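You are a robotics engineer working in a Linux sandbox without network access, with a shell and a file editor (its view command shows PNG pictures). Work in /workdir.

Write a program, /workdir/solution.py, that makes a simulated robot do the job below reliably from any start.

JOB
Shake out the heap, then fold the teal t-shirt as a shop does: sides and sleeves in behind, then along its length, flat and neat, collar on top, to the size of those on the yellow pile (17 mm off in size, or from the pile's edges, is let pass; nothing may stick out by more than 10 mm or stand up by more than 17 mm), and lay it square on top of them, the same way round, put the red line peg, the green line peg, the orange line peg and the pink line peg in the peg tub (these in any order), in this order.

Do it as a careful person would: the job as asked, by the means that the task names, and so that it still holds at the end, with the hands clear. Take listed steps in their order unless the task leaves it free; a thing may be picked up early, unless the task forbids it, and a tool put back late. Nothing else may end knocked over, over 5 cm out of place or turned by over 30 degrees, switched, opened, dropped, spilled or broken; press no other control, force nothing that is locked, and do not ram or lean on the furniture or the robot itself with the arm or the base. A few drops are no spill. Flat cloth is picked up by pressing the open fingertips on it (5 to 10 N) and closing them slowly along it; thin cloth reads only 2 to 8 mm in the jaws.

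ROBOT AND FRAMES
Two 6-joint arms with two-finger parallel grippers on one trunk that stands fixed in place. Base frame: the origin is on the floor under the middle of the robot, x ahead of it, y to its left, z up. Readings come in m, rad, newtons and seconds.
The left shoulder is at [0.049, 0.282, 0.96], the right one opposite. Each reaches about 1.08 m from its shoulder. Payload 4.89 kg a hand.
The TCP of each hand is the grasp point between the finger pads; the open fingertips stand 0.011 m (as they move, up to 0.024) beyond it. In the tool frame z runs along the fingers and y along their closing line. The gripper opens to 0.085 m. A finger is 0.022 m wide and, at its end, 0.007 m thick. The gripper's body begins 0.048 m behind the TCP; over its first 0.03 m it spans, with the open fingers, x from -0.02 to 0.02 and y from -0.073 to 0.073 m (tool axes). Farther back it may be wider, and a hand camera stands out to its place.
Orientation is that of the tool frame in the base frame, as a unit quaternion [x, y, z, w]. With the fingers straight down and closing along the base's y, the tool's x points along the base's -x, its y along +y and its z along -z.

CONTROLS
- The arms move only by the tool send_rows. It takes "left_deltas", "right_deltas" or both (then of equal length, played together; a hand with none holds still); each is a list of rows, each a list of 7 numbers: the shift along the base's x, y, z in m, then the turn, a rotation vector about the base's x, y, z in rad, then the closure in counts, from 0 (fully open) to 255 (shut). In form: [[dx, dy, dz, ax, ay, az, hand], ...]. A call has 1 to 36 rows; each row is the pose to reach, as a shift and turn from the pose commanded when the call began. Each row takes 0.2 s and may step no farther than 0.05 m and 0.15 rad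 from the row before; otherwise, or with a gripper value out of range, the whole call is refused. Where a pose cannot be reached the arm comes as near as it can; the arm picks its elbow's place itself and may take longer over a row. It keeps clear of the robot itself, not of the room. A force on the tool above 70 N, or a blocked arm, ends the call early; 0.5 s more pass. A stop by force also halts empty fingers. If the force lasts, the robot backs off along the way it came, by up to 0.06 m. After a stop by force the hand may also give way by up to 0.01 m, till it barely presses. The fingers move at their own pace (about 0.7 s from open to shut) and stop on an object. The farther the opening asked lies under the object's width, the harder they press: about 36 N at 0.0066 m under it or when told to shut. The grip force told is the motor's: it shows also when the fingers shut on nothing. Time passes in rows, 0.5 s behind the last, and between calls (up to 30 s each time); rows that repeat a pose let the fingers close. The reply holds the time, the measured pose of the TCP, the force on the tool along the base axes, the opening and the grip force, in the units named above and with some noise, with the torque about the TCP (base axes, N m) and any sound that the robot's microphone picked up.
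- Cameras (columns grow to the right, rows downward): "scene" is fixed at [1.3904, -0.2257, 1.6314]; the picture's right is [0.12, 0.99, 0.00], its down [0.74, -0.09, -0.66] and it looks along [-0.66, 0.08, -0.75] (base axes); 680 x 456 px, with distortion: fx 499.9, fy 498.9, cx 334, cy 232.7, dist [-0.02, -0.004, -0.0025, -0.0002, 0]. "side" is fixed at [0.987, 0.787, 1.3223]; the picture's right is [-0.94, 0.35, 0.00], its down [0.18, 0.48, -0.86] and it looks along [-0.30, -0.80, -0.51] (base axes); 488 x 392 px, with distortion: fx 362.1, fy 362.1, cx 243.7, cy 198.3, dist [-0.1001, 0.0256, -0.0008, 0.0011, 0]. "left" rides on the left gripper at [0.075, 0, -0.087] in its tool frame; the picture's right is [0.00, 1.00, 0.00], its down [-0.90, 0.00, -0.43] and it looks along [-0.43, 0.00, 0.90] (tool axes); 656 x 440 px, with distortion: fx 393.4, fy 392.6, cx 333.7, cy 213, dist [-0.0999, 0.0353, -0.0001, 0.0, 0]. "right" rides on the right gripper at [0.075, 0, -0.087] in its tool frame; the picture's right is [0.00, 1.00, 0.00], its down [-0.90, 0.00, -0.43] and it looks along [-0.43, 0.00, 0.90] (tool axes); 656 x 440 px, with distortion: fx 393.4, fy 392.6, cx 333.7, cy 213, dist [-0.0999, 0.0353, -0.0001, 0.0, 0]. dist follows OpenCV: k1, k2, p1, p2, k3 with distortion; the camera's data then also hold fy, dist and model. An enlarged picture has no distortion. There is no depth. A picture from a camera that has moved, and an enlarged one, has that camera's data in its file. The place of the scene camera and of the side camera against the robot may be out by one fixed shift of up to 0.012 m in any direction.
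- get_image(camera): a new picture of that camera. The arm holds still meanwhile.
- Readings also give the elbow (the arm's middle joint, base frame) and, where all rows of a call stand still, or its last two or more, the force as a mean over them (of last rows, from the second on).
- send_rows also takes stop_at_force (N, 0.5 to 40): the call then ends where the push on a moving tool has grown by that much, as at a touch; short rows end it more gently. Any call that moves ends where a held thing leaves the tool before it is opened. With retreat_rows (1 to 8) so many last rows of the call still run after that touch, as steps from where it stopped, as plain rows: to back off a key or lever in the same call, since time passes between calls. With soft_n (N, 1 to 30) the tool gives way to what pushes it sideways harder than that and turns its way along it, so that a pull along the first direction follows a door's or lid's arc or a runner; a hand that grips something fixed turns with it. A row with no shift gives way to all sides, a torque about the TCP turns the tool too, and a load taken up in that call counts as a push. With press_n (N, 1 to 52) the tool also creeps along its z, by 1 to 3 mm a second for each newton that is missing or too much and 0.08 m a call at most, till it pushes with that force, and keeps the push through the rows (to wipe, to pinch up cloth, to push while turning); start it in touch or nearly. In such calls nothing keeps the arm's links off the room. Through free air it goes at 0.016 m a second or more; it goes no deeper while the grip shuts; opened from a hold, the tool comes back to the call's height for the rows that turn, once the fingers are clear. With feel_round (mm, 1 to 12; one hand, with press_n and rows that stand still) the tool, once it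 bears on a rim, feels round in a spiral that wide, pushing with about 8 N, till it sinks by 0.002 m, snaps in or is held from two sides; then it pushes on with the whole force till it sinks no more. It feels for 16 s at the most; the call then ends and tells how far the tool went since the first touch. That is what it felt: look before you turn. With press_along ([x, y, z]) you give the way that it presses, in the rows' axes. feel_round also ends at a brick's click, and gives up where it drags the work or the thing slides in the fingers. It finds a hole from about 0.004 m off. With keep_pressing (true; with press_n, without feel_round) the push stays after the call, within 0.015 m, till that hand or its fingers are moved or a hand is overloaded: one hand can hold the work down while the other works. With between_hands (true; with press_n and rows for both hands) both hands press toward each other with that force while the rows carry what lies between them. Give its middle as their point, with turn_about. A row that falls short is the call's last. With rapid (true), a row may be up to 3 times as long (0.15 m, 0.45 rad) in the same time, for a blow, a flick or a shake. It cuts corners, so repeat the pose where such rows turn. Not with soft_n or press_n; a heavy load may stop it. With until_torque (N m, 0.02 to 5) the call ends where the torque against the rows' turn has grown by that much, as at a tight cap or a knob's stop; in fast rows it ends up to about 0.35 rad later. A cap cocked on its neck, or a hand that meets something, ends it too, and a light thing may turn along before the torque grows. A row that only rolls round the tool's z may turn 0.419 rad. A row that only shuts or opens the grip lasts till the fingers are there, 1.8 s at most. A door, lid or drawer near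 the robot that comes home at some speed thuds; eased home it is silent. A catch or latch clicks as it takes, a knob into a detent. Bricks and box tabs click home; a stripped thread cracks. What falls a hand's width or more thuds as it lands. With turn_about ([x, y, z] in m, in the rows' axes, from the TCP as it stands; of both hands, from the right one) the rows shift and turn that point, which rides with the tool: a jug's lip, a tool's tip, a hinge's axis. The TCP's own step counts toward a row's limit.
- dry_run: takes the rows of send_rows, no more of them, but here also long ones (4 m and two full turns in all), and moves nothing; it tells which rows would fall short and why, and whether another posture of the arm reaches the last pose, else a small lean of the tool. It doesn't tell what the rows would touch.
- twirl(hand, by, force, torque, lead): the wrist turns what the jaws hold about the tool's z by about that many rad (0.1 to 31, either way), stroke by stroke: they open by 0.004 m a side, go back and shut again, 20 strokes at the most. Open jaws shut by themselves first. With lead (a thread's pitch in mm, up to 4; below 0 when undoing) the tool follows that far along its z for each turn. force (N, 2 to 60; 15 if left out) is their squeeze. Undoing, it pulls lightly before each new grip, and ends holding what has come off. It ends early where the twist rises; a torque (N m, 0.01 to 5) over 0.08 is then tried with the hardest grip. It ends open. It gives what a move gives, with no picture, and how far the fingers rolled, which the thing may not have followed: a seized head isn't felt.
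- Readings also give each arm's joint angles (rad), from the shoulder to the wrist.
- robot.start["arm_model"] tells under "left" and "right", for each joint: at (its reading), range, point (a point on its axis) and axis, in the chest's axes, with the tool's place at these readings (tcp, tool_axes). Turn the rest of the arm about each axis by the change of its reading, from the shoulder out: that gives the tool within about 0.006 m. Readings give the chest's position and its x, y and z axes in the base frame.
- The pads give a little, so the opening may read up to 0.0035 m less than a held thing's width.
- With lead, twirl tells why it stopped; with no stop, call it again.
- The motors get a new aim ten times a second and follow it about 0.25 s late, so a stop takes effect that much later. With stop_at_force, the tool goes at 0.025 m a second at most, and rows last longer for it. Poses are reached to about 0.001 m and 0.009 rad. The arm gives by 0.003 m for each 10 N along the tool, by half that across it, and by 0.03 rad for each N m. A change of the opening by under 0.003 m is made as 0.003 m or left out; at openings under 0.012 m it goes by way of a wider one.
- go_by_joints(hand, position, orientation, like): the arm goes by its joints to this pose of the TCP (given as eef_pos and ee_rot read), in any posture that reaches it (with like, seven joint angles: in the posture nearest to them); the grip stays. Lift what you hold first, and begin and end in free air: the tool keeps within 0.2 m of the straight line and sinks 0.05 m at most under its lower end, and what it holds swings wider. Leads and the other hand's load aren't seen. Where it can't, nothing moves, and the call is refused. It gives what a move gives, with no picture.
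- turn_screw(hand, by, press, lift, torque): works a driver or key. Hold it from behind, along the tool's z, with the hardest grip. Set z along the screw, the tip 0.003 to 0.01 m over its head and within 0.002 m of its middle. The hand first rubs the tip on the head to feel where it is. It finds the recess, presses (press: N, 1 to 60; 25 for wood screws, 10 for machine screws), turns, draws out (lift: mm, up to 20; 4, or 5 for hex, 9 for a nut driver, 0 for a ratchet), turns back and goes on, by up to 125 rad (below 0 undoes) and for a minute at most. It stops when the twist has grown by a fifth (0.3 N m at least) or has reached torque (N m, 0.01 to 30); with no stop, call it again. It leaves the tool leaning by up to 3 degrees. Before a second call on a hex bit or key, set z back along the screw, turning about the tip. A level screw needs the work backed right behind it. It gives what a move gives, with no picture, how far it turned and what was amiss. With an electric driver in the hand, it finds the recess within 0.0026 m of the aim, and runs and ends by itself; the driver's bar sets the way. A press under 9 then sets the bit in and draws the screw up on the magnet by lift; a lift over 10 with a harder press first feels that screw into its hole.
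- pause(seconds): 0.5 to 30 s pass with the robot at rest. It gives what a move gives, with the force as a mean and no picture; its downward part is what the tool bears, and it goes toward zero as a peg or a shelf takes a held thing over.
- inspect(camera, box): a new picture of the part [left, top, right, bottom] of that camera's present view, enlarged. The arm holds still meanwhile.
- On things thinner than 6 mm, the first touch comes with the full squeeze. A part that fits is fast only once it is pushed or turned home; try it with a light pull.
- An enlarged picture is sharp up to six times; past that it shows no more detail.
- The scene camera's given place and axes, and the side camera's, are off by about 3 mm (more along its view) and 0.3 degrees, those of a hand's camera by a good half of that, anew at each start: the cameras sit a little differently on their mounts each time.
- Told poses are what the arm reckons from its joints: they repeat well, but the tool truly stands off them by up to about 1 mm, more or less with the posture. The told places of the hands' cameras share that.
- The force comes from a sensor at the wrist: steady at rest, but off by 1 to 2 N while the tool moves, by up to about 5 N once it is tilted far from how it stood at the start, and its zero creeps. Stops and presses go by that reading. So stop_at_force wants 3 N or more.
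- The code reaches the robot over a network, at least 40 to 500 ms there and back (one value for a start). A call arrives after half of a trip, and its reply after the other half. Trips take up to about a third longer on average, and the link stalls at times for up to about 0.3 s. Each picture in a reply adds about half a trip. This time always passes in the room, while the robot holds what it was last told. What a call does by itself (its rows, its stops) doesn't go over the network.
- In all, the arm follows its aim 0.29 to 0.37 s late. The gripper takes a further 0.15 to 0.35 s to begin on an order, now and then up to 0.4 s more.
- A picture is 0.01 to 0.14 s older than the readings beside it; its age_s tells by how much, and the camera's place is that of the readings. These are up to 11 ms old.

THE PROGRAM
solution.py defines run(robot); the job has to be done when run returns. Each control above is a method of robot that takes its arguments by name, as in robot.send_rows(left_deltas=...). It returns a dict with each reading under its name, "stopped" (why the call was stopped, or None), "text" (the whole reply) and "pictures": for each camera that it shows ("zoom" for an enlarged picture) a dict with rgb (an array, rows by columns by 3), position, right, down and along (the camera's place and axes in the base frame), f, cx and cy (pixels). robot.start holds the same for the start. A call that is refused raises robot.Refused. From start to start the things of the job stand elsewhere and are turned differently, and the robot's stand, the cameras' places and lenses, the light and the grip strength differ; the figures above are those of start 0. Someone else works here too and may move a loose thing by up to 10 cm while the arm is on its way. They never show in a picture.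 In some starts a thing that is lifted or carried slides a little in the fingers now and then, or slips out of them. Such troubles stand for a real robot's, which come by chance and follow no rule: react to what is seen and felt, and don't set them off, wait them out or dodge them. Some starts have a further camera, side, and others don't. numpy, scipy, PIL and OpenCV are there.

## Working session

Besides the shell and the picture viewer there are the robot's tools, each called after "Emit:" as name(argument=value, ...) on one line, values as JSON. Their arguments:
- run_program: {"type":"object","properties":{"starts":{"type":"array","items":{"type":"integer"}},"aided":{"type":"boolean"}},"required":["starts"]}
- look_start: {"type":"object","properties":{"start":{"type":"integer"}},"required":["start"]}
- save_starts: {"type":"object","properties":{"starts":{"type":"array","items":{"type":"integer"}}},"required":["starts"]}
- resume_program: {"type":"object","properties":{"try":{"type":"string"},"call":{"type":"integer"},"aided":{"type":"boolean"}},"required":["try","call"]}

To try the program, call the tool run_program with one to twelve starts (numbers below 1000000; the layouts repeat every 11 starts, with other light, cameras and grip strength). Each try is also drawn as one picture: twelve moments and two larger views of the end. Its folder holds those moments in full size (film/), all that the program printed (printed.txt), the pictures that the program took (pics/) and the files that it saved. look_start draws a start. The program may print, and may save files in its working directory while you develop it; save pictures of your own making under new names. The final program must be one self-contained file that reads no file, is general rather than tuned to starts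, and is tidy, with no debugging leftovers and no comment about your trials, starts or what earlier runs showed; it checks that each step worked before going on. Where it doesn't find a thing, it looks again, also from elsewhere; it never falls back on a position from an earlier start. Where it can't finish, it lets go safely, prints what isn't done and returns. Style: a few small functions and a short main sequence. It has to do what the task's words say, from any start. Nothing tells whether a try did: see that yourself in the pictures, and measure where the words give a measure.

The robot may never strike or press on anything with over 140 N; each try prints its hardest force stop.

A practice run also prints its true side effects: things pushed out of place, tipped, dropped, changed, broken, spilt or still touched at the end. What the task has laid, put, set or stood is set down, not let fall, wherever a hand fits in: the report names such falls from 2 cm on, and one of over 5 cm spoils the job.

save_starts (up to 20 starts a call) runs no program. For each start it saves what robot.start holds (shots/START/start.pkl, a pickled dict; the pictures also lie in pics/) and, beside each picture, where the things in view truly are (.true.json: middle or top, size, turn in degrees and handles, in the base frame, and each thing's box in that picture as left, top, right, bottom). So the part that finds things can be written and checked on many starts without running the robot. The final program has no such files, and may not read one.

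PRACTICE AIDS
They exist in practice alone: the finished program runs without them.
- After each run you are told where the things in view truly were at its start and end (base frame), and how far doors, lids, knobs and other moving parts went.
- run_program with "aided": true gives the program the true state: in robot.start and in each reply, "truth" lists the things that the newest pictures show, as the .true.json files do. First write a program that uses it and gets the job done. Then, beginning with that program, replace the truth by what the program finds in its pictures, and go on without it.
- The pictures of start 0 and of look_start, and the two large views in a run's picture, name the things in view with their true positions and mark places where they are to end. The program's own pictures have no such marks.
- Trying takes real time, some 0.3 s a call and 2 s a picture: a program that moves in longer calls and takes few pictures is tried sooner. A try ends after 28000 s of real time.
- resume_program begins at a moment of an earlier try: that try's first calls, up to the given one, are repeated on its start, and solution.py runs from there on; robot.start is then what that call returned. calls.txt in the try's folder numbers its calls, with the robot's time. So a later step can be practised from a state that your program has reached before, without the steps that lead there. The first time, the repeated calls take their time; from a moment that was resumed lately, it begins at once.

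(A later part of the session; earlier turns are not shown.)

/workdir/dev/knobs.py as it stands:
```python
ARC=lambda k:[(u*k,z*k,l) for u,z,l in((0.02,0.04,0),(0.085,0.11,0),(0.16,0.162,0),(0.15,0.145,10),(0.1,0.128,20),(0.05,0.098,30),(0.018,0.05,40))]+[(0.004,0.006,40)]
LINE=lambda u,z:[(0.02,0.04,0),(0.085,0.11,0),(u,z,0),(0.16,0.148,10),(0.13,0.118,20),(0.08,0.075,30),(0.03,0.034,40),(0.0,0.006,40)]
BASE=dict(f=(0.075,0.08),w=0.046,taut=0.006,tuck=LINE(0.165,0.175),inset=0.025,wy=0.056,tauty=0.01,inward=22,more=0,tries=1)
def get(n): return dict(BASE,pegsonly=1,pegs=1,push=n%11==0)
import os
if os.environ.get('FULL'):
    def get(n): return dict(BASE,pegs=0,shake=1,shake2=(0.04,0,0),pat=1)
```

```bash
cd /workdir; ls; ls dev runs; wc -l dev/prog.py dev/aid.py dev/knobs.py; cat dev/prog.py
```

```text
dev
log.txt
pics
runs
shots
solution.py
start0
v
dev:
__pycache__
aid.py
b2.py
b3.py
ends.py
fake.py
geo.py
kin.py
knobs.py
lib.py
mont.py
ops.py
ops2.py
ops3.py
ops4.py
pp.sh
prog.py
see.py
sim.py
stereo.py
sum.sh
tops.py

runs:
002_start0
003_start0
003_start1
003_start2
003_start3
004_start18
004_start29
004_start40
004_start7
005_start17
005_start28
005_start39
005_start50
005_start6
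005_start61
006_start17
006_start28
006_start39
006_start50
006_start6
006_start61
006_start72
006_start83
007_start105
007_start116
007_start127
007_start138
007_start149
007_start160
007_start171
007_start94
008_start182
008_start193
008_start204
008_start215
008_start226
008_start237
008_start248
008_start259
009_start270
009_start281
009_start292
009_start303
009_start314
009_start325
009_start336
009_start347
009_start358
009_start369
009_start380
009_start391
010_start402
010_start413
010_start424
010_start435
010_start446
010_start457
010_start468
010_start479
010_start490
010_start501
010_start512
010_start523
011_start534
011_start545
011_start556
011_start567
011_start578
011_start589
011_start600
011_start611
011_start622
011_start633
011_start644
011_start655
012_start671
012_start672
012_start673
012_start674
012_start675
012_start676
012_start677
012_start678
012_start679
012_start680
012_start681
  843 dev/prog.py
   43 dev/aid.py
    7 dev/knobs.py
  893 total
"""Shake out the teal t-shirt, fold it onto the yellow pile, then put the line pegs in the tub.

Angles are in degrees. A pose is [x, y, z, yaw, roll, tilt, opening], taken at the closed
fingertips. A spot is a wish for a pose, [x, y, z, yaw, lean along x, lean along y, opening], with z
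the height of the lowest finger corner. A way is a dict that gives each moving hand a pose or spot.
"""
import itertools
import sys; sys.path.insert(0, '/workdir/dev'); from aid import *  #dev

import cv2
import numpy as np
from scipy.spatial import cKDTree
from scipy.spatial.distance import cdist
from scipy.spatial.transform import Rotation

SIDE = {"left": 1, "right": -1}
TABLE = 0.74
PILE_TOP = TABLE + 0.042
FOLDED = np.array([0.189, 0.229])  # width and length of a folded shirt
PEGS = ("red", "green", "orange", "pink")
OPEN = 0.085
TIP = 0.024  # from the TCP to the closed fingertips
UP = np.array([0.0, 0.0, 1.0])
DOWN = Rotation.from_quat([0, 1, 0, 0])
LEANS = np.array(list(itertools.product(range(-66, 67, 11), repeat=2)), float)


class Trouble(Exception):
    """A step did not work."""


# ---------------------------------------------------------------- geometry

def bearing(v):
    return np.degrees(np.arctan2(v[1], v[0]))


def toward(angle):
    return np.array([np.cos(np.radians(angle)), np.sin(np.radians(angle))])


def unit(v):
    return v / np.linalg.norm(v, axis=-1, keepdims=True)


def wrap(angle, period=360):
    return (angle + period / 2) % period - period / 2


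def spot(xy, z, yaw=0, lean=(0, 0), opening=0.0):
    return np.array([xy[0], xy[1], z, yaw, *lean, opening], float)


def shifted(q, by=(0, 0, 0), opening=None):
    return np.r_[q[:3] + by, q[3:6], q[6] if opening is None else opening]


def pair(xy, z, span, facing=0, yaw=90, lean=0, inward=0, opening=0.0):
    """Both hands abreast of the direction `facing`, leaning that way and toward each other."""
    across = toward(facing + 90)
    return {h: spot(xy + s * across * span / 2, z, facing + yaw,
                    lean * toward(facing) - s * inward * across, opening) for h, s in SIDE.items()}


def rotation(q):
    return Rotation.from_euler("ZXY", q[..., 3:6] * [1, 1, -1], degrees=True) * DOWN


def tcp(q):
    return q[..., :3] - TIP * rotation(q).as_matrix()[..., 2]


def overhang(q):
    """How far the lowest finger corner lies under the pose's point."""
    x, y, z = rotation(q).as_matrix()[..., 2, :].T
    return 0.013 * (q[..., 6] / OPEN) ** 2.7 * z + abs(y) * (q[..., 6] / 2 + 0.004) + abs(x) * 0.011


# ---------------------------------------------------------------- reach and clearance

def arm_base(hand):
    return np.array([0.06, 0.42 * SIDE[hand], 0.96])


def easy_yaw(hand, xy):
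    """The yaw that puts the last joint in the middle of its range."""
    return bearing(xy[:2] - arm_base(hand)[:2]) + 8 * SIDE[hand]


def arm(hand, q):
    """For each pose: balls (x, y, z, radius) that cover the arm, and a strain, over 0 if out of reach."""
    q, s, base = np.atleast_2d(q), SIDE[hand], arm_base(hand)
    x, y, z = rotation(q).as_matrix().transpose(2, 0, 1)
    grasp = q[:, :3] - TIP * z
    wrist3 = grasp - 0.2417 * z
    w = (wrist3 - base).T
    pan = np.arctan2(w[1], w[0]) + s * np.arcsin(0.128 / np.maximum(0.13, np.hypot(w[0], w[1])))
    out = np.c_[np.cos(pan), np.sin(pan), 0 * pan]
    normal = np.cross(UP, out)
    link = unit(np.cross(z, normal))
    wrist2 = wrist3 - 0.0997 * link
    wrist1 = wrist2 - ((wrist2 - base) * normal).sum(1, keepdims=True) * normal
    far = np.linalg.norm(wrist1 - base, axis=1, keepdims=True)
    rise = np.arcsin((wrist1 - base)[:, 2:] / far)
    rise += np.arccos(np.minimum(1, (0.425 ** 2 + far ** 2 - 0.392 ** 2) / (0.85 * far)))
    elbow = base + 0.425 * (np.cos(rise) * out + np.sin(rise) * UP)
    parts = [(base - s * 0.138 * normal, elbow - s * 0.138 * normal, 0.06, 4), (elbow, wrist1, 0.052, 8),
             (wrist1, wrist2, 0.052, 3), (wrist2, wrist3 + 0.02 * link, 0.052, 3),
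             (wrist3 - 0.03 * z, grasp - 0.1 * z, 0.048, 5),
             (grasp - 0.07 * z + 0.045 * y, grasp - 0.07 * z - 0.045 * y, 0.024, 4),
             (grasp - 0.09 * z, grasp - 0.095 * z + 0.075 * x, 0.027, 3)]
    balls = np.hstack([np.dstack([np.linspace(a, b, n, axis=1), np.full((len(q), n), radius)])
                       for a, b, radius, n in parts])
    twist = (x * link).sum(1) - np.cos(np.radians(14))
    low = TABLE + 0.008 - (balls[:, -12:, 2] - balls[:, -12:, 3]).min(1)
    return balls, np.max([far[:, 0] - 0.803, twist, low], axis=0)


def gaps(left, right):
    """Least distance between each posture of the left arm and each of the right."""
    a, b = left.reshape(-1, 4), right.reshape(-1, 4)
    free = cdist(a[:, :3], b[:, :3]) - a[:, 3:] - b[:, 3]
    return free.reshape(*left.shape[:2], *right.shape[:2]).min((1, 3))


def choices(hand, wish):
    """The best poses for a spot, with their costs and balls. Open fingers come down level."""
    q = np.tile(wish, (len(LEANS), 1))
    q[:, 4:6] = LEANS
    if wish[6] > 0 and wish[2] < TABLE + 0.075:
        q = q[q[:, 4] == 0]
    q[:, 2] += overhang(q)
    balls, strain = arm(hand, q)
    lean = np.radians(np.hypot(*wish[4:6]))
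    axis = np.r_[np.sin(lean) * toward(bearing(wish[4:6])), -np.cos(lean)]
    off = np.degrees(np.arccos(np.clip(rotation(q).as_matrix()[..., 2] @ axis, -1, 1)))
    cost = off ** 1.5 + (strain > 0) * (1e3 + 1e5 * strain)
    best = np.argsort(cost)[:24]
    return q[best], cost[best], balls[best]


def tracks(hand, ways, now, either_way):
    """Choices along the ways for one hand; an empty hand may take its fingers either way round."""
    if hand not in ways[0]:
        return [(0, [(now[None], np.zeros(1), arm(hand, now)[0])] * len(ways))]
    spots = np.array([way[hand] for way in ways])
    twist = spots[:, 3] - [easy_yaw(hand, s) for s in spots]
    turns = [t for t in range(-540, 541, 180) if either_way and abs(twist + t).max() < 166]
    return [(2 * abs(twist + t).mean() + abs(spots[0, 3] + t - now[3]),
             [choices(hand, s + t * np.eye(7)[3]) for s in spots])
            for t in turns or [180 * round((now[3] - spots[0, 3]) / 180)]]


def plan(ways, now, either_way=False):
    """Poses for ways of spots: each hand leans as near its wish as reach and the other arm allow."""
    plans = []
    for (left_cost, lefts), (right_cost, rights) in itertools.product(
            *[tracks(h, ways, now[h], either_way) for h in SIDE]):
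        total, trail = np.array([[left_cost + right_cost]]), []
        before = [now[h][None] for h in SIDE]
        for left, right in zip(lefts, rights):
            weight = 0.15 if trail or not either_way else 0
            a, b = [weight * cdist(p[:, 4:6], c[0][:, 4:6]) ** 2 for p, c in zip(before, (left, right))]
            steps = total[:, :, None, None] + a[:, None, :, None] + b[None, :, None, :]
            steps = steps.reshape(total.size, len(left[0]), len(right[0]))
            trail.append((left[0], right[0], steps.argmin(0), total.shape))
            crowding = 4e4 * np.maximum(0, 0.035 - gaps(left[2], right[2]))
            total, before = steps.min(0) + left[1][:, None] + right[1] + crowding, (left[0], right[0])
        pick, poses = np.unravel_index(total.argmin(), total.shape), []
        for *both, came, shape in reversed(trail):
            poses.insert(0, {h: q[k] for h, q, k in zip(SIDE, both, pick) if h in ways[0]})
            pick = np.unravel_index(came[pick], shape)
        plans.append((total.min(), poses))
    logplan(*min(plans, key=lambda p: p[0]), arm)  #dev
    return min(plans, key=lambda p: p[0])[1]


# ---------------------------------------------------------------- moving

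def between(start, end, step):
    """The fewest even rows that take each hand from start to end."""
    for n in itertools.count(1):
        rows = {h: np.linspace(start[h], end[h], n + 1) for h in start}
        if all(np.linalg.norm(np.diff(tcp(q), axis=0), axis=1).max() < step
               and (rotation(q[1:]) * rotation(q[:-1]).inv()).magnitude().max() < 0.14
               for q in rows.values()):
            return [{h: rows[h][i] for h in start} for i in range(1, n + 1)]


class Bot:
    """The two arms, driven in poses."""

    def __init__(self, robot):
        self.robot, self.reading = robot, robot.start
        self.opening = {h: min(OPEN, robot.start[h + "_width"]) for h in SIDE}

    def pose(self, hand):
        turn = Rotation.from_quat(self.reading[hand + "_ee_rot"])
        tips = self.reading[hand + "_eef_pos"] + TIP * turn.as_matrix()[:, 2]
        yaw, roll, tilt = (turn * DOWN.inv()).as_euler("ZXY", degrees=True)
        easy = easy_yaw(hand, tips)
        return np.r_[tips, easy + wrap(yaw - easy), roll, -tilt, self.opening[hand]]

    def poses(self):
        return {h: self.pose(h) for h in SIDE}

    def width(self, hand):
        return self.reading[hand + "_width"]

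    def holds(self, hand):
        return self.opening[hand] == 0 and self.width(hand) > 0.0005

    def send(self, rows, **options):
        """One call that plays these ways, a row each. Tells why it stopped, if it did."""
        deltas = {}
        for h in rows[0]:
            now, q = self.pose(h), np.array([row[h] for row in rows])
            turn = (rotation(q) * rotation(now).inv()).as_rotvec()
            deltas[h + "_deltas"] = np.c_[tcp(q) - tcp(now), turn, np.round(255 * (1 - q[:, 6] / OPEN))].tolist()
        try:
            self.reading = self.robot.send_rows(**deltas, **options)
        except self.robot.Refused as refusal:
            raise Trouble(f"a move was refused: {refusal}")
        self.opening.update({h: q[6] for h, q in rows[-1].items()})
        logsend(self)  #dev
        return self.reading["stopped"]

    def move(self, *ways, step=0.046):
        """Go through ways of poses; a hand that a way leaves out keeps its pose."""
        now = self.poses()
        rows = [{h: now[h] for h in SIDE if any(h in way for way in ways)}]
        for way in ways:
            rows += between(rows[-1], {**rows[-1], **way}, step)
        clear = [gaps(*[arm(h, row.get(h, now[h]))[0] for h in SIDE])[0, 0] for row in rows]
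        logmove(rows, clear, arm)  #dev
        if min(clear) < min(-0.01, clear[0] - 0.003):
            raise Trouble("the arms would meet")
        for part in np.array_split(rows[1:], int(np.ceil((len(rows) - 1) / 36))):
            stopped = self.send(part)
            if stopped:
                raise Trouble(stopped)
        if any(np.linalg.norm(self.pose(h)[:3] - q[:3]) > 0.03 for h, q in rows[-1].items()):
            raise Trouble("a hand fell short")

    def carry(self, *ways, either_way=False, step=0.046):
        """Go through ways of spots."""
        self.move(*plan(ways, self.poses(), either_way), step=step)

    def nudge(self, hands, by=(0, 0, 0), opening=None):
        self.move({h: shifted(self.pose(h), by, opening) for h in hands})

    def feel_down(self, hand, floor, force=4):
        """Sink till the hand, or what it holds, touches something. Tells the height reached."""
        q = self.pose(hand)
        rows = between({hand: q}, {hand: shifted(q, UP * (floor + overhang(q) - q[2]))}, 0.01)
        self.send(rows, stop_at_force=force)
        return self.pose(hand)[2] - overhang(self.pose(hand))

    def slide_fingers(self, hands, opening, force):
        """Press the fingertips down and slide them to this opening, with a slight rub."""
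        now = self.poses()
        rows = [{h: shifted(now[h], np.r_[rub * toward(now[h][3]), 0], now[h][6] + (opening - now[h][6]) * i / 4)
                 for h in hands} for i, rub in enumerate(0.0013 * np.array([0, -1, 1, -1, 1]))]
        self.send(rows, press_n=force, press_along=[0, 0, -1])

    def shake(self, hands, by):
        now = self.poses()
        rows = [{h: shifted(now[h], k * np.array(by)) for h in hands} for k in (-1, -1, 0, 0) * 3]
        if self.send(rows, rapid=True):
            raise Trouble("the shirt left the hand in the shake")

    def picture(self, camera):
        return logpic(self.robot.get_image(camera=camera))["pictures"][camera]  #dev
        return self.robot.get_image(camera=camera)["pictures"][camera]


# ---------------------------------------------------------------- seeing

CELL = 0.002
GRID = np.dstack(np.meshgrid(np.arange(0.53, 1.25, CELL), np.arange(-0.8, 0.8, CELL), indexing="ij"))
# A tint is log(red / green) + 1j * log(blue / green); all but WOOD are taken against the table's own.
WOOD = 0.24 - 0.36j
TINTS = {"wood": 0, "cream": -0.1 + 0.26j, "grey": -0.2 + 0.33j, "blue": -0.36 + 0.5j, "teal": -0.62 + 0.2j,
         "yellow": 0.02 - 0.33j, "brown": 0.25 - 0.08j, "red": 0.85 + 0.15j, "green": -0.68 - 0.2j,
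         "orange": 0.42 - 0.36j, "pink": 0.3 + 0.52j}


def laid_out(picture, z):
    """The picture as it would lie on the level z, cell by cell of GRID."""
    rays = np.dstack([GRID, np.full(GRID.shape[:2], z)]) - picture["position"]
    depth = np.maximum(rays @ picture["along"], 1e-3)
    x, y = rays @ picture["right"] / depth, rays @ picture["down"] / depth
    k1, k2, p1, p2, k3 = picture.get("dist", np.zeros(5))
    r2 = np.minimum(x * x + y * y, 2)
    radial = 1 + k1 * r2 + k2 * r2 ** 2 + k3 * r2 ** 3
    u = picture["cx"] + picture["f"] * (x * radial + 2 * p1 * x * y + p2 * (r2 + 2 * x * x))
    v = picture["cy"] + picture.get("fy", picture["f"]) * (y * radial + p1 * (r2 + 2 * y * y) + 2 * p2 * x * y)
    return cv2.remap(np.float32(picture["rgb"]), np.float32(u), np.float32(v), cv2.INTER_LINEAR)


def colours(picture, z):
    """For each cell, the index of the nearest of TINTS."""
< truncated lines 428-669 >
...ening=OPEN)})
    rope = find(colours(bot.picture("left"), TABLE + 0.006), "teal")
    if rope is None:
        raise Trouble("the shirt is not under the right hand")
    lowest = rope[np.argmax(rope[:, 1])]
    xy = lowest + 0.013 * unit(middle(rope[np.linalg.norm(rope - lowest, axis=1) < 0.05]) - lowest)
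    log('ROPE', lowest, xy)  #dev
    pinch(bot, [{"left": spot(xy, TABLE + 0.002, bearing(xy - bot.pose("right")[:2]) - 90, opening=0.044)}])
    span = np.linalg.norm(bot.pose("left")[:3] - bot.pose("right")[:3])
    bot.carry(pair([0.73, mid], 0.98, 0.85 * span, yaw=0), pair([0.68, mid], 1.1, span, yaw=0))
    while span < 0.52 and bot.reading["right_contact_force"][1] - bot.reading["left_contact_force"][1] < 3.5:
        span += 0.02
        bot.carry(pair([0.68, mid], 1.1, span, yaw=0))
    bot.carry(*[pair([0.87, mid - 0.005] - back * toward(18), z, span, 18, yaw=0)
                for back, z in ((0.32, 1.06), (0.3, 0.93), (0.19, 0.83), (0.02, 0.78), (0, 0.75))])
    release(bot)


def lay_by_side(bot, mid, shirt, turn_over):
    """Hang the shirt by the sleeve and hem of one side and draw it flat onto the table, collar to the right."""
    sleeve = shirt.corner(SLEEVE_TIP * [-1, 1], [-1, -0.3])
    hem = shirt.corner(HEM_CORNER * [-1, 1], [-0.7, 0.7])
    facing = bearing(hem - sleeve) - 90
    inward, down_side = toward(facing), toward(facing + 90)
    sleeve, hem = sleeve + 0.018 * inward + 0.008 * down_side, hem + 0.016 * inward - 0.018 * down_side
    centre, span, y = (sleeve + hem) / 2, np.linalg.norm(hem - sleeve), mid - 0.01
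    ways = [pair(centre, TABLE + 0.002, span, facing, opening=0.04),
            pair(centre + 0.02 * inward, TABLE + 0.1, span, facing)]
    span += K.get('side', 0.006)
    ways.append(pair(centre + 0.05 * inward, 1.0, span, 0.6 * facing))
    if turn_over:
        path = [(0.68, 1.22, 0), (0.56, 1.24, 0), (0.56, 1.18, 0), (0.62, 1.1, 0), (0.85, 0.87, 0),
                (0.96, 0.785, 0), (0.99, 0.755, 0)]
    else:
        path = [(0.85, 1.22, 0), (1.02, 1.22, 30), (1.03, 1.17, 30), (0.98, 1.1, 30), (0.75, 0.87, 30),
                (0.625, 0.785, 40), (0.595, 0.752, 40)]
    poses = pinch(bot, ways + [pair([x, y], z, span, lean=lean) for x, z, lean in path])
    bot.move(*poses[:3])
    if K.get('shake2'):  #dev
        bot.shake(SIDE, K['shake2'])
    bot.move(*poses[3:])
    release(bot, (1 if turn_over else -1, 0))


def spread(bot, mid):
    """Get the shirt to lie open, face up, collar to the right. Gives its frame."""
    for _ in range(8):
        outline, face_up = see_shirt(bot, mid)
        (whole, shirt), (one, side) = fit(outline, SHIRT), fit(outline, ONE_SIDE)
        other, mirrored = fit(outline, ONE_SIDE * [-1, 1])
        log('FIT', np.round([whole, one, other], 4), face_up, shirt.origin, bearing(shirt.along), bearing(side.along))  #dev
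        if whole < 0.0075 and face_up and 70 < bearing(shirt.along) < 130:
            return shirt
        if one < 0.006 and 15 < bearing(side.along) < 130:
            lay_by_side(bot, mid, side, turn_over=not face_up)
            continue
        tip = loose_tip(outline)
        for misfit, frame, s in ((one, side, -1), (other, mirrored, 1)):
            sleeve = frame.corner(SLEEVE_TIP * [s, 1], [s, -0.3])
            if misfit < 0.006 and np.linalg.norm(sleeve - arm_base("right")[:2]) < 0.9:
                tip = sleeve
        log('TIP', tip)  #dev
        shake_out(bot, mid, outline, tip)
    raise Trouble("the shirt does not lie open")


def fold_line(shirt, side):
    """Where the line of a side fold meets the shoulder and the hem: (middle, length, facing)."""
    at_shoulder, at_hem = side * np.array(K['f'])
    shoulder = shirt.at(at_shoulder, shirt.ends(at_shoulder)[0] + 0.02)
    hem = shirt.at(at_hem, shirt.ends(at_hem)[1] - 0.018)
    return (shoulder + hem) / 2, np.linalg.norm(hem - shoulder), bearing(hem - shoulder) - 90


def fold_near_side(bot, mid, shirt):
    """Lift the shirt by the near fold line, so that side and sleeve hang behind, and lay it down on them."""
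    centre, span, facing = fold_line(shirt, -1)
    ways = [pair(centre, TABLE + 0.002, span, facing, opening=K['w'])]
    span += K['taut']
    ways += [pair(centre + on * toward(facing), TABLE + z, span, facing) for on, z in ((0.04, 0.1), (0.2, 0.3))]
    ways += [pair([0.66, mid - 0.02] + on * toward(15), TABLE + z, span, 15, lean=lean) for on, z, lean in (
        (0.33, 0.36, 25), (0.345, 0.33, 25), (0.33, 0.26, 25), (0.27, 0.2, 25), (0.13, 0.105, 30),
        (0.035, 0.04, 40), (0, 0.006, 40))]
    bot.move(*pinch(bot, ways, 0.0033))
    release(bot, -toward(15), 0.024)


def fold_far_side(bot, mid):
    """Lift the far fold line till side and sleeve hang free, and lay it down on them."""
    outline, face_up = see_shirt(bot, mid)
    near = K['f'][0] + 0.008 + (K['f'][1] - K['f'][0]) * (SHIRT[:, 1] - 0.05) / 0.35
    misfit, shirt = fit(outline, np.c_[np.maximum(SHIRT[:, 0], -near), SHIRT[:, 1]])
    log('FIT2', misfit, shirt.origin, bearing(shirt.along))  #dev
    if misfit > 0.009 or not face_up or not 70 < bearing(shirt.along) < 130:
        raise Trouble("the first side is not folded in")
    centre, span, facing = fold_line(shirt, 1)
    ways = [pair(centre, TABLE + 0.002, span, facing, opening=K['w'])]
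    ways += [pair(centre - back * toward(facing), TABLE + z, span + K['taut'], facing, lean=-lean)
             for back, z, lean in K['tuck']]
    bot.move(*pinch(bot, ways, 0.0033), step=0.04)
    release(bot, toward(facing), 0.024)


def see_strip(bot, mid):
    """The frame of the shirt once both sides are folded in."""
    outline, face_up = see_shirt(bot, mid)
    centre, axis, (width, length) = box(outline)
    along = toward(axis % 180)
    strip = Frame(outline, centre, along)
    collar = strip.points[:, 1].min()
    strip = Frame(outline, strip.at(strip.sides(collar + 0.12).mean(), collar), along)
    log('STRIP', [round(np.ptp(strip.sides(u)) * 1e3) for u in (0.05, 0.12, 0.22, 0.32, 0.38)], width, length)  #dev
    if not (face_up and 0.39 < length < 0.46 and 0.13 < width < 0.24):
        raise Trouble("the sides are not folded in neatly")
    return strip


def see_pile(bot, near):
    """The pile's middle, and the bearing of its collar: the half with the more seams."""
    outline = locate(bot, "right", "yellow", near, PILE_TOP - 0.006)
    centre, axis, _ = box(outline)
    shade = np.log(laid_out(bot.picture("right"), PILE_TOP).sum(2) + 20)
    seams = (cv2.GaussianBlur(shade, (0, 0), 1) - cv2.GaussianBlur(shade, (0, 0), 3)) ** 2
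    ends = [seams[np.linalg.norm(GRID - centre - s * 0.055 * toward(axis), axis=2) < 0.04].mean() for s in (1, -1)]
    log('PILE', centre, axis, _, np.round(np.sqrt(ends), 4))  #dev
    return centre, axis if ends[1] < 2 * ends[0] else axis + 180


def fold_onto_pile(bot, strip, pile, collar):
    """Lift the strip by its middle, so that the hem half hangs behind, and lay it on the pile, collar first."""
    near, far = strip.sides(FOLDED[1])
    centre, span = strip.at((near + far) / 2, FOLDED[1]), far - near - 2 * K['inset']
    facing, to_collar, inward = bearing(-strip.along), -strip.along, K['inward']
    ways = [pair(centre, TABLE + 0.004, span, facing, inward=inward, opening=K['wy'])]
    span += K['tauty']
    ways += [pair(centre + on * to_collar, TABLE + z, span, facing, inward=inward)
             for on, z in ((0.02, 0.05), (0.09, 0.135), (0.15, 0.255))]
    lifted, high = centre + 0.15 * to_collar, PILE_TOP + 0.25
    turned, start = np.array([0.72, max(lifted[1], -0.1)]), pile + 0.115 * toward(collar)
    ways += [pair(lifted + (turned - lifted) * k, high, span, facing + (collar - facing) * k, inward=inward)
             for k in (0.25, 0.5, 0.75, 1)]
    inward += K['more']
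    ways += [pair(turned + (start - turned) * k, high, span, collar, inward=inward) for k in (0.5, 1)]
    lay = [pair(pile + on * toward(collar), PILE_TOP + z, span, collar, lean=lean, inward=inward) for on, z, lean in (
        (0.115, 0.215, 20), (0.1, 0.195, 25), (0, 0.125, 35), (-0.075, 0.05, 45), (-0.1, 0.015, 45))]
    poses = pinch(bot, ways + lay, 0.005)
    bot.move(*poses[:-len(lay)])
    bot.picture("scene")  #dev
    bot.move(*poses[-len(lay):], step=0.03)
    release(bot, -toward(collar))
    bot.nudge(SIDE, (-0.02, 0, 0.05))


def misses(bot, pile, collar):
    """By how much the folded shirt misses the limits of size and place; 0 or less if it keeps them."""
    now = bot.poses()
    bot.carry({h: spot(pile + [-0.1, 0.1 + 0.2 * SIDE[h]], 0.95, q[3], opening=OPEN) for h, q in now.items()})
    view = colours(look_down(bot, "right", pile, PILE_TOP + 0.28), PILE_TOP + 0.015)
    outline = find(view, "teal")
    if outline is None or not shows_print(view, outline):
        return np.inf
    points = Frame(outline, pile, toward(collar)).points
    out = np.r_[points.max(0), -points.min(0)] - np.tile(FOLDED, 2) / 2
    log('END', np.round(np.ptp(points, axis=0) * 1e3), 'right far left near', np.round(out * 1e3))  #dev
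    return max(out.max() - 0.01, -out.min() - 0.017, abs(np.ptp(points, axis=0) - FOLDED).max() - 0.017)


def fold_shirt(bot, mid, pile):
    """Fold the shirt onto the pile, anew if a step fails. Tells whether it lies there as it should."""
    for _ in range(K['tries']):
        try:
            fold_near_side(bot, mid, spread(bot, mid))
            fold_far_side(bot, mid)
            survey(bot, mid)
            pile, collar = see_pile(bot, pile)
            fold_onto_pile(bot, see_strip(bot, mid), pile, collar)
            miss = misses(bot, pile, collar)
            endviews(bot, pile, collar, globals())  #dev
            if miss <= 0 or K['tries'] < 3:
                return True
        except Trouble as trouble:
            print("Folding:", trouble)
            let_go(bot, mid)
    return False


# ---------------------------------------------------------------- the pegs

def take_peg(bot, colour, outline):
    """Grip a peg across its middle with the left hand and lift it."""
    hand = "left"
    for _ in range(4):
        centre, axis, _ = box(outline)
        bot.carry({hand: spot(centre, TABLE + 0.12, axis, opening=0.06)}, either_way=True)
        outline = find_peg(colours(bot.picture(hand), TABLE + 0.014), colour)
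        if outline is None:
            raise Trouble(f"the {colour} peg is not where it was seen")
        if np.linalg.norm(box(outline)[0] - centre) < 0.015:
            break
    centre, axis, _ = box(outline)
    log('PEG', colour, *box(outline))  #dev
    bot.carry(*[{hand: spot(centre, TABLE + z, axis, opening=0.04)} for z in (0.07, 0.036)])
    if bot.feel_down(hand, TABLE - 0.003) > TABLE + 0.016:
        raise Trouble(f"the fingers do not get down beside the {colour} peg")
    bot.nudge([hand], 0.004 * UP)
    bot.nudge([hand], opening=0)
    bot.nudge([hand], 0.09 * UP)
    if not 0.006 < bot.width(hand) < 0.032:
        raise Trouble(f"the {colour} peg is not in the fingers")


def set_peg_down(bot, xy, axis, highest):
    """Lower the peg till it touches, and let go only if that is no higher than `highest`."""
    hand = "left"
    bot.carry(*[{hand: spot(xy, TABLE + z, axis)} for z in (0.11, 0.064)], either_way=True)
    if bot.feel_down(hand, TABLE - 0.003) > highest:
        raise Trouble("the peg met something on its way down")
    bot.nudge([hand], 0.001 * UP, max(bot.width(hand), 0.015) + 0.011)
    bot.nudge([hand], 0.09 * UP)


def free_place(view, mid):
    """A place on the left of the working room that is clear of the pegs and the tub."""
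    taken = sum(cells(view, colour) for colour in (*PEGS, "blue", "teal"))
    room = cv2.distanceTransform(1 - cv2.medianBlur(taken, 3), cv2.DIST_L2, 3)
    x, y = GRID.transpose(2, 0, 1)
    allowed = (0.6 < x) & (x < 0.8) & (mid + 0.33 < y) & (y < mid + 0.45)
    return GRID[allowed][np.argmax(room[allowed])]


def put_peg_back(bot, place):
    """After trouble: lift the left hand and lay aside a peg that it still holds."""
    bot.nudge(["left"], UP * max(0, TABLE + 0.11 - bot.pose("left")[2]))
    if bot.holds("left"):
        set_peg_down(bot, place, 0, np.inf)


def make_room(bot):
    """Choose the middle line of the room between pile and tub, and lay aside the pegs that are in it."""
    for _ in range(6):
        view = survey(bot, 0, 0.33)
        pile, tub = find(view, "yellow"), find(view, "blue")
        pile = locate(bot, "right", "yellow", None, PILE_TOP) if pile is None else pile
        least = pile[:, 1].max() + 0.235
        most = least if tub is None else tub[:, 1].min() - 0.255
        mid = np.clip(0, least, most) if least < most else (least + most) / 2
        pegs = {colour: find_peg(view, colour) for colour in PEGS}
        pegs = [(c, o) for c, o in pegs.items() if o is not None and (o @ [-0.2, 1]).min() < mid + 0.1]
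        log('ROOM', mid, middle(pile), [p[0] for p in pegs])  #dev
        if not pegs:
            break
        place = free_place(view, mid)
        try:
            take_peg(bot, *pegs[0])
            set_peg_down(bot, place, 0, TABLE + 0.02)
        except Trouble as trouble:
            print("Laying a peg aside:", trouble)
            put_peg_back(bot, place)
    return mid, middle(pile)


def pegs_to_tub(bot, mid):
    """Lay the pegs in the tub, two side by side and two across those. Gives those that are not in it."""
    inside, tub = [], None
    for _ in range(10):
        view = survey(bot, 0, 0.33)
        seen = find(view, "blue")
        tub = middle(seen) if seen is not None else tub
        pegs = {colour: find_peg(view, colour) for colour in PEGS}
        pegs = {c: o for c, o in pegs.items() if o is not None and (tub is None or np.linalg.norm(box(o)[0] - tub) > 0.06)}
        inside = [colour for colour in inside if colour not in pegs]
        if not pegs:
            break
        colour = min(pegs, key=lambda c: box(pegs[c])[0][0])
        try:
            take_peg(bot, colour, pegs[colour])
            tub, axis, _ = box(locate(bot, "left", "blue", tub, TABLE + 0.034))
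            log('TUB', tub, axis, _)  #dev
            offset, turn = [(0.022, 0), (-0.022, 0), (0.017, 90), (-0.017, 90)][len(inside)]
            if not bot.holds("left"):
                raise Trouble(f"the {colour} peg slipped out")
            set_peg_down(bot, tub + offset * toward(axis + turn + 180 * (axis < 0)), axis + turn + 90, TABLE + 0.046)
            inside.append(colour)
        except Trouble as trouble:
            print("Putting a peg in the tub:", trouble)
            put_peg_back(bot, free_place(view, mid))
    return [colour for colour in PEGS if colour not in inside]


def run(robot):
    return guarded(main, robot)  #dev
def main(robot):  #dev
    bot = Bot(robot)
    mid, pile = make_room(bot)
    if K.get('pegsonly'):  #dev
        pegsonly(bot, mid, pile, globals())  #dev
    else:  #dev
        fold_shirt(bot, mid, pile)
    if K.get('pegs'):  #dev
        print('left out:', pegs_to_tub(bot, mid))
```

```bash
cd /workdir; cat dev/aid.py dev/knobs.py
```

```text
"""development helpers: logging and per-start knobs"""
import os,re,time,numpy as np
from lib import log,startno
_t=[0,time.time()]
def logplan(cost,poses,arm):
    log('PLAN',round(cost),{h:' '.join('%d/%d/%d'%tuple(p[h][3:6]) for p in poses) for h in poses[0]})
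    bad=max(arm(h,p[h])[1][0] for p in poses for h in p)
    if bad>0: log('UNREACH',round(bad,3))
def logmove(rows,clear,arm):
    bad=max(arm(h,np.array([r[h] for r in rows[1:]]))[1].max() for h in rows[0])
    if bad>0.008: log('UNREACH move',round(bad,3))
    if min(clear)<0.01: log('CLOSE',np.round(min(clear),3),int(np.argmin(clear)),len(clear))
def logsend(s):
    L=s.reading; f=lambda h:f"{np.round(s.pose(h)[:3],3)} {np.round(s.pose(h)[3:6])} w={L[h+'_width']:.4f} F={L[h+'_contact_force']}"
    log(f"[t={L['t']:.1f} dt={L['t']-_t[0]:.1f} real={time.time()-_t[1]:.1f}] L {f('left')} R {f('right')} stop={str(L['stopped'])[:90]}"); _t[:]=L['t'],time.time()
def logpic(L):
    log('pic',list(L['pictures'])[0],[{k:v for k,v in t.items() if k!='box'} for t in L.get('truth') or []]); return L
K={}
def guarded(main,robot):
    import traceback,importlib,knobs
    K.clear(); K.update(knobs.get(startno())); log('KNOBS',K)
    try: main(robot)
    except Exception as e: log(traceback.format_exc()); print('FAIL',repr(e)[:80])
def pegsonly(bot,mid,pile,g):
    o,_=g['see_shirt'](bot,mid); log('TIP',g['loose_tip'](o)); pile,collar=g['see_pile'](bot,pile)
    if K.get('push'):
        spot=g['spot']; u=g['toward'](collar); v=g['toward'](collar+90)
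        a=pile-v*0.125
        bot.carry({'right':spot(a,0.9,collar)},{'right':spot(a,0.748,collar)}); bot.picture('scene')
        rows=g['between']({'right':bot.pose('right')},{'right':g['shifted'](bot.pose('right'),np.r_[v*0.055,0])},0.01); bot.send(rows,stop_at_force=12)
        bot.nudge(['right'],np.r_[-v*0.01,0.1]); g['see_pile'](bot,pile)
def endviews(bot,G,ga,g):
    spot=g['spot']; q=bot.pose('right')
    def views():
        for s in(1,-1): bot.move({'right':g['shifted'](q,(0,0.05*s,-0.03))}); bot.picture('right')
    views()
    if K.get('pat'):
        u=g['toward'](ga); v=g['toward'](ga+90)
        for a in(-0.085,-0.04,0.005,0.05):
            bot.carry({'right':spot(G+u*a,0.87,ga,opening=0.07)},{'right':spot(G+u*a,0.825,ga,opening=0.07)}); bot.feel_down('right',0.79,8); bot.nudge(['right'],(0,0,0.05))
        bot.move({'right':q}); log('PATTED'); views()
    bot.move({'right':spot(G-[0.15,0.2],1.1,opening=0.085)},{'left':spot(G+g['toward'](ga+90)*0.27,0.86,ga-90,(0,60),0.085)}); bot.picture('left')
    bot.carry({'left':spot(G+g['toward'](ga+90)*0.35,1.0,ga-90,opening=0.085)})
ARC=lambda k:[(u*k,z*k,l) for u,z,l in((0.02,0.04,0),(0.085,0.11,0),(0.16,0.162,0),(0.15,0.145,10),(0.1,0.128,20),(0.05,0.098,30),(0.018,0.05,40))]+[(0.004,0.006,40)]
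LINE=lambda u,z:[(0.02,0.04,0),(0.085,0.11,0),(u,z,0),(0.16,0.148,10),(0.13,0.118,20),(0.08,0.075,30),(0.03,0.034,40),(0.0,0.006,40)]
BASE=dict(f=(0.075,0.08),w=0.046,taut=0.006,tuck=LINE(0.165,0.175),inset=0.025,wy=0.056,tauty=0.01,inward=22,more=0,tries=1)
def get(n): return dict(BASE,pegsonly=1,pegs=1,push=n%11==0)
import os
if os.environ.get('FULL'):
    def get(n): return dict(BASE,pegs=0,shake=1,shake2=(0.04,0,0),pat=1)
```

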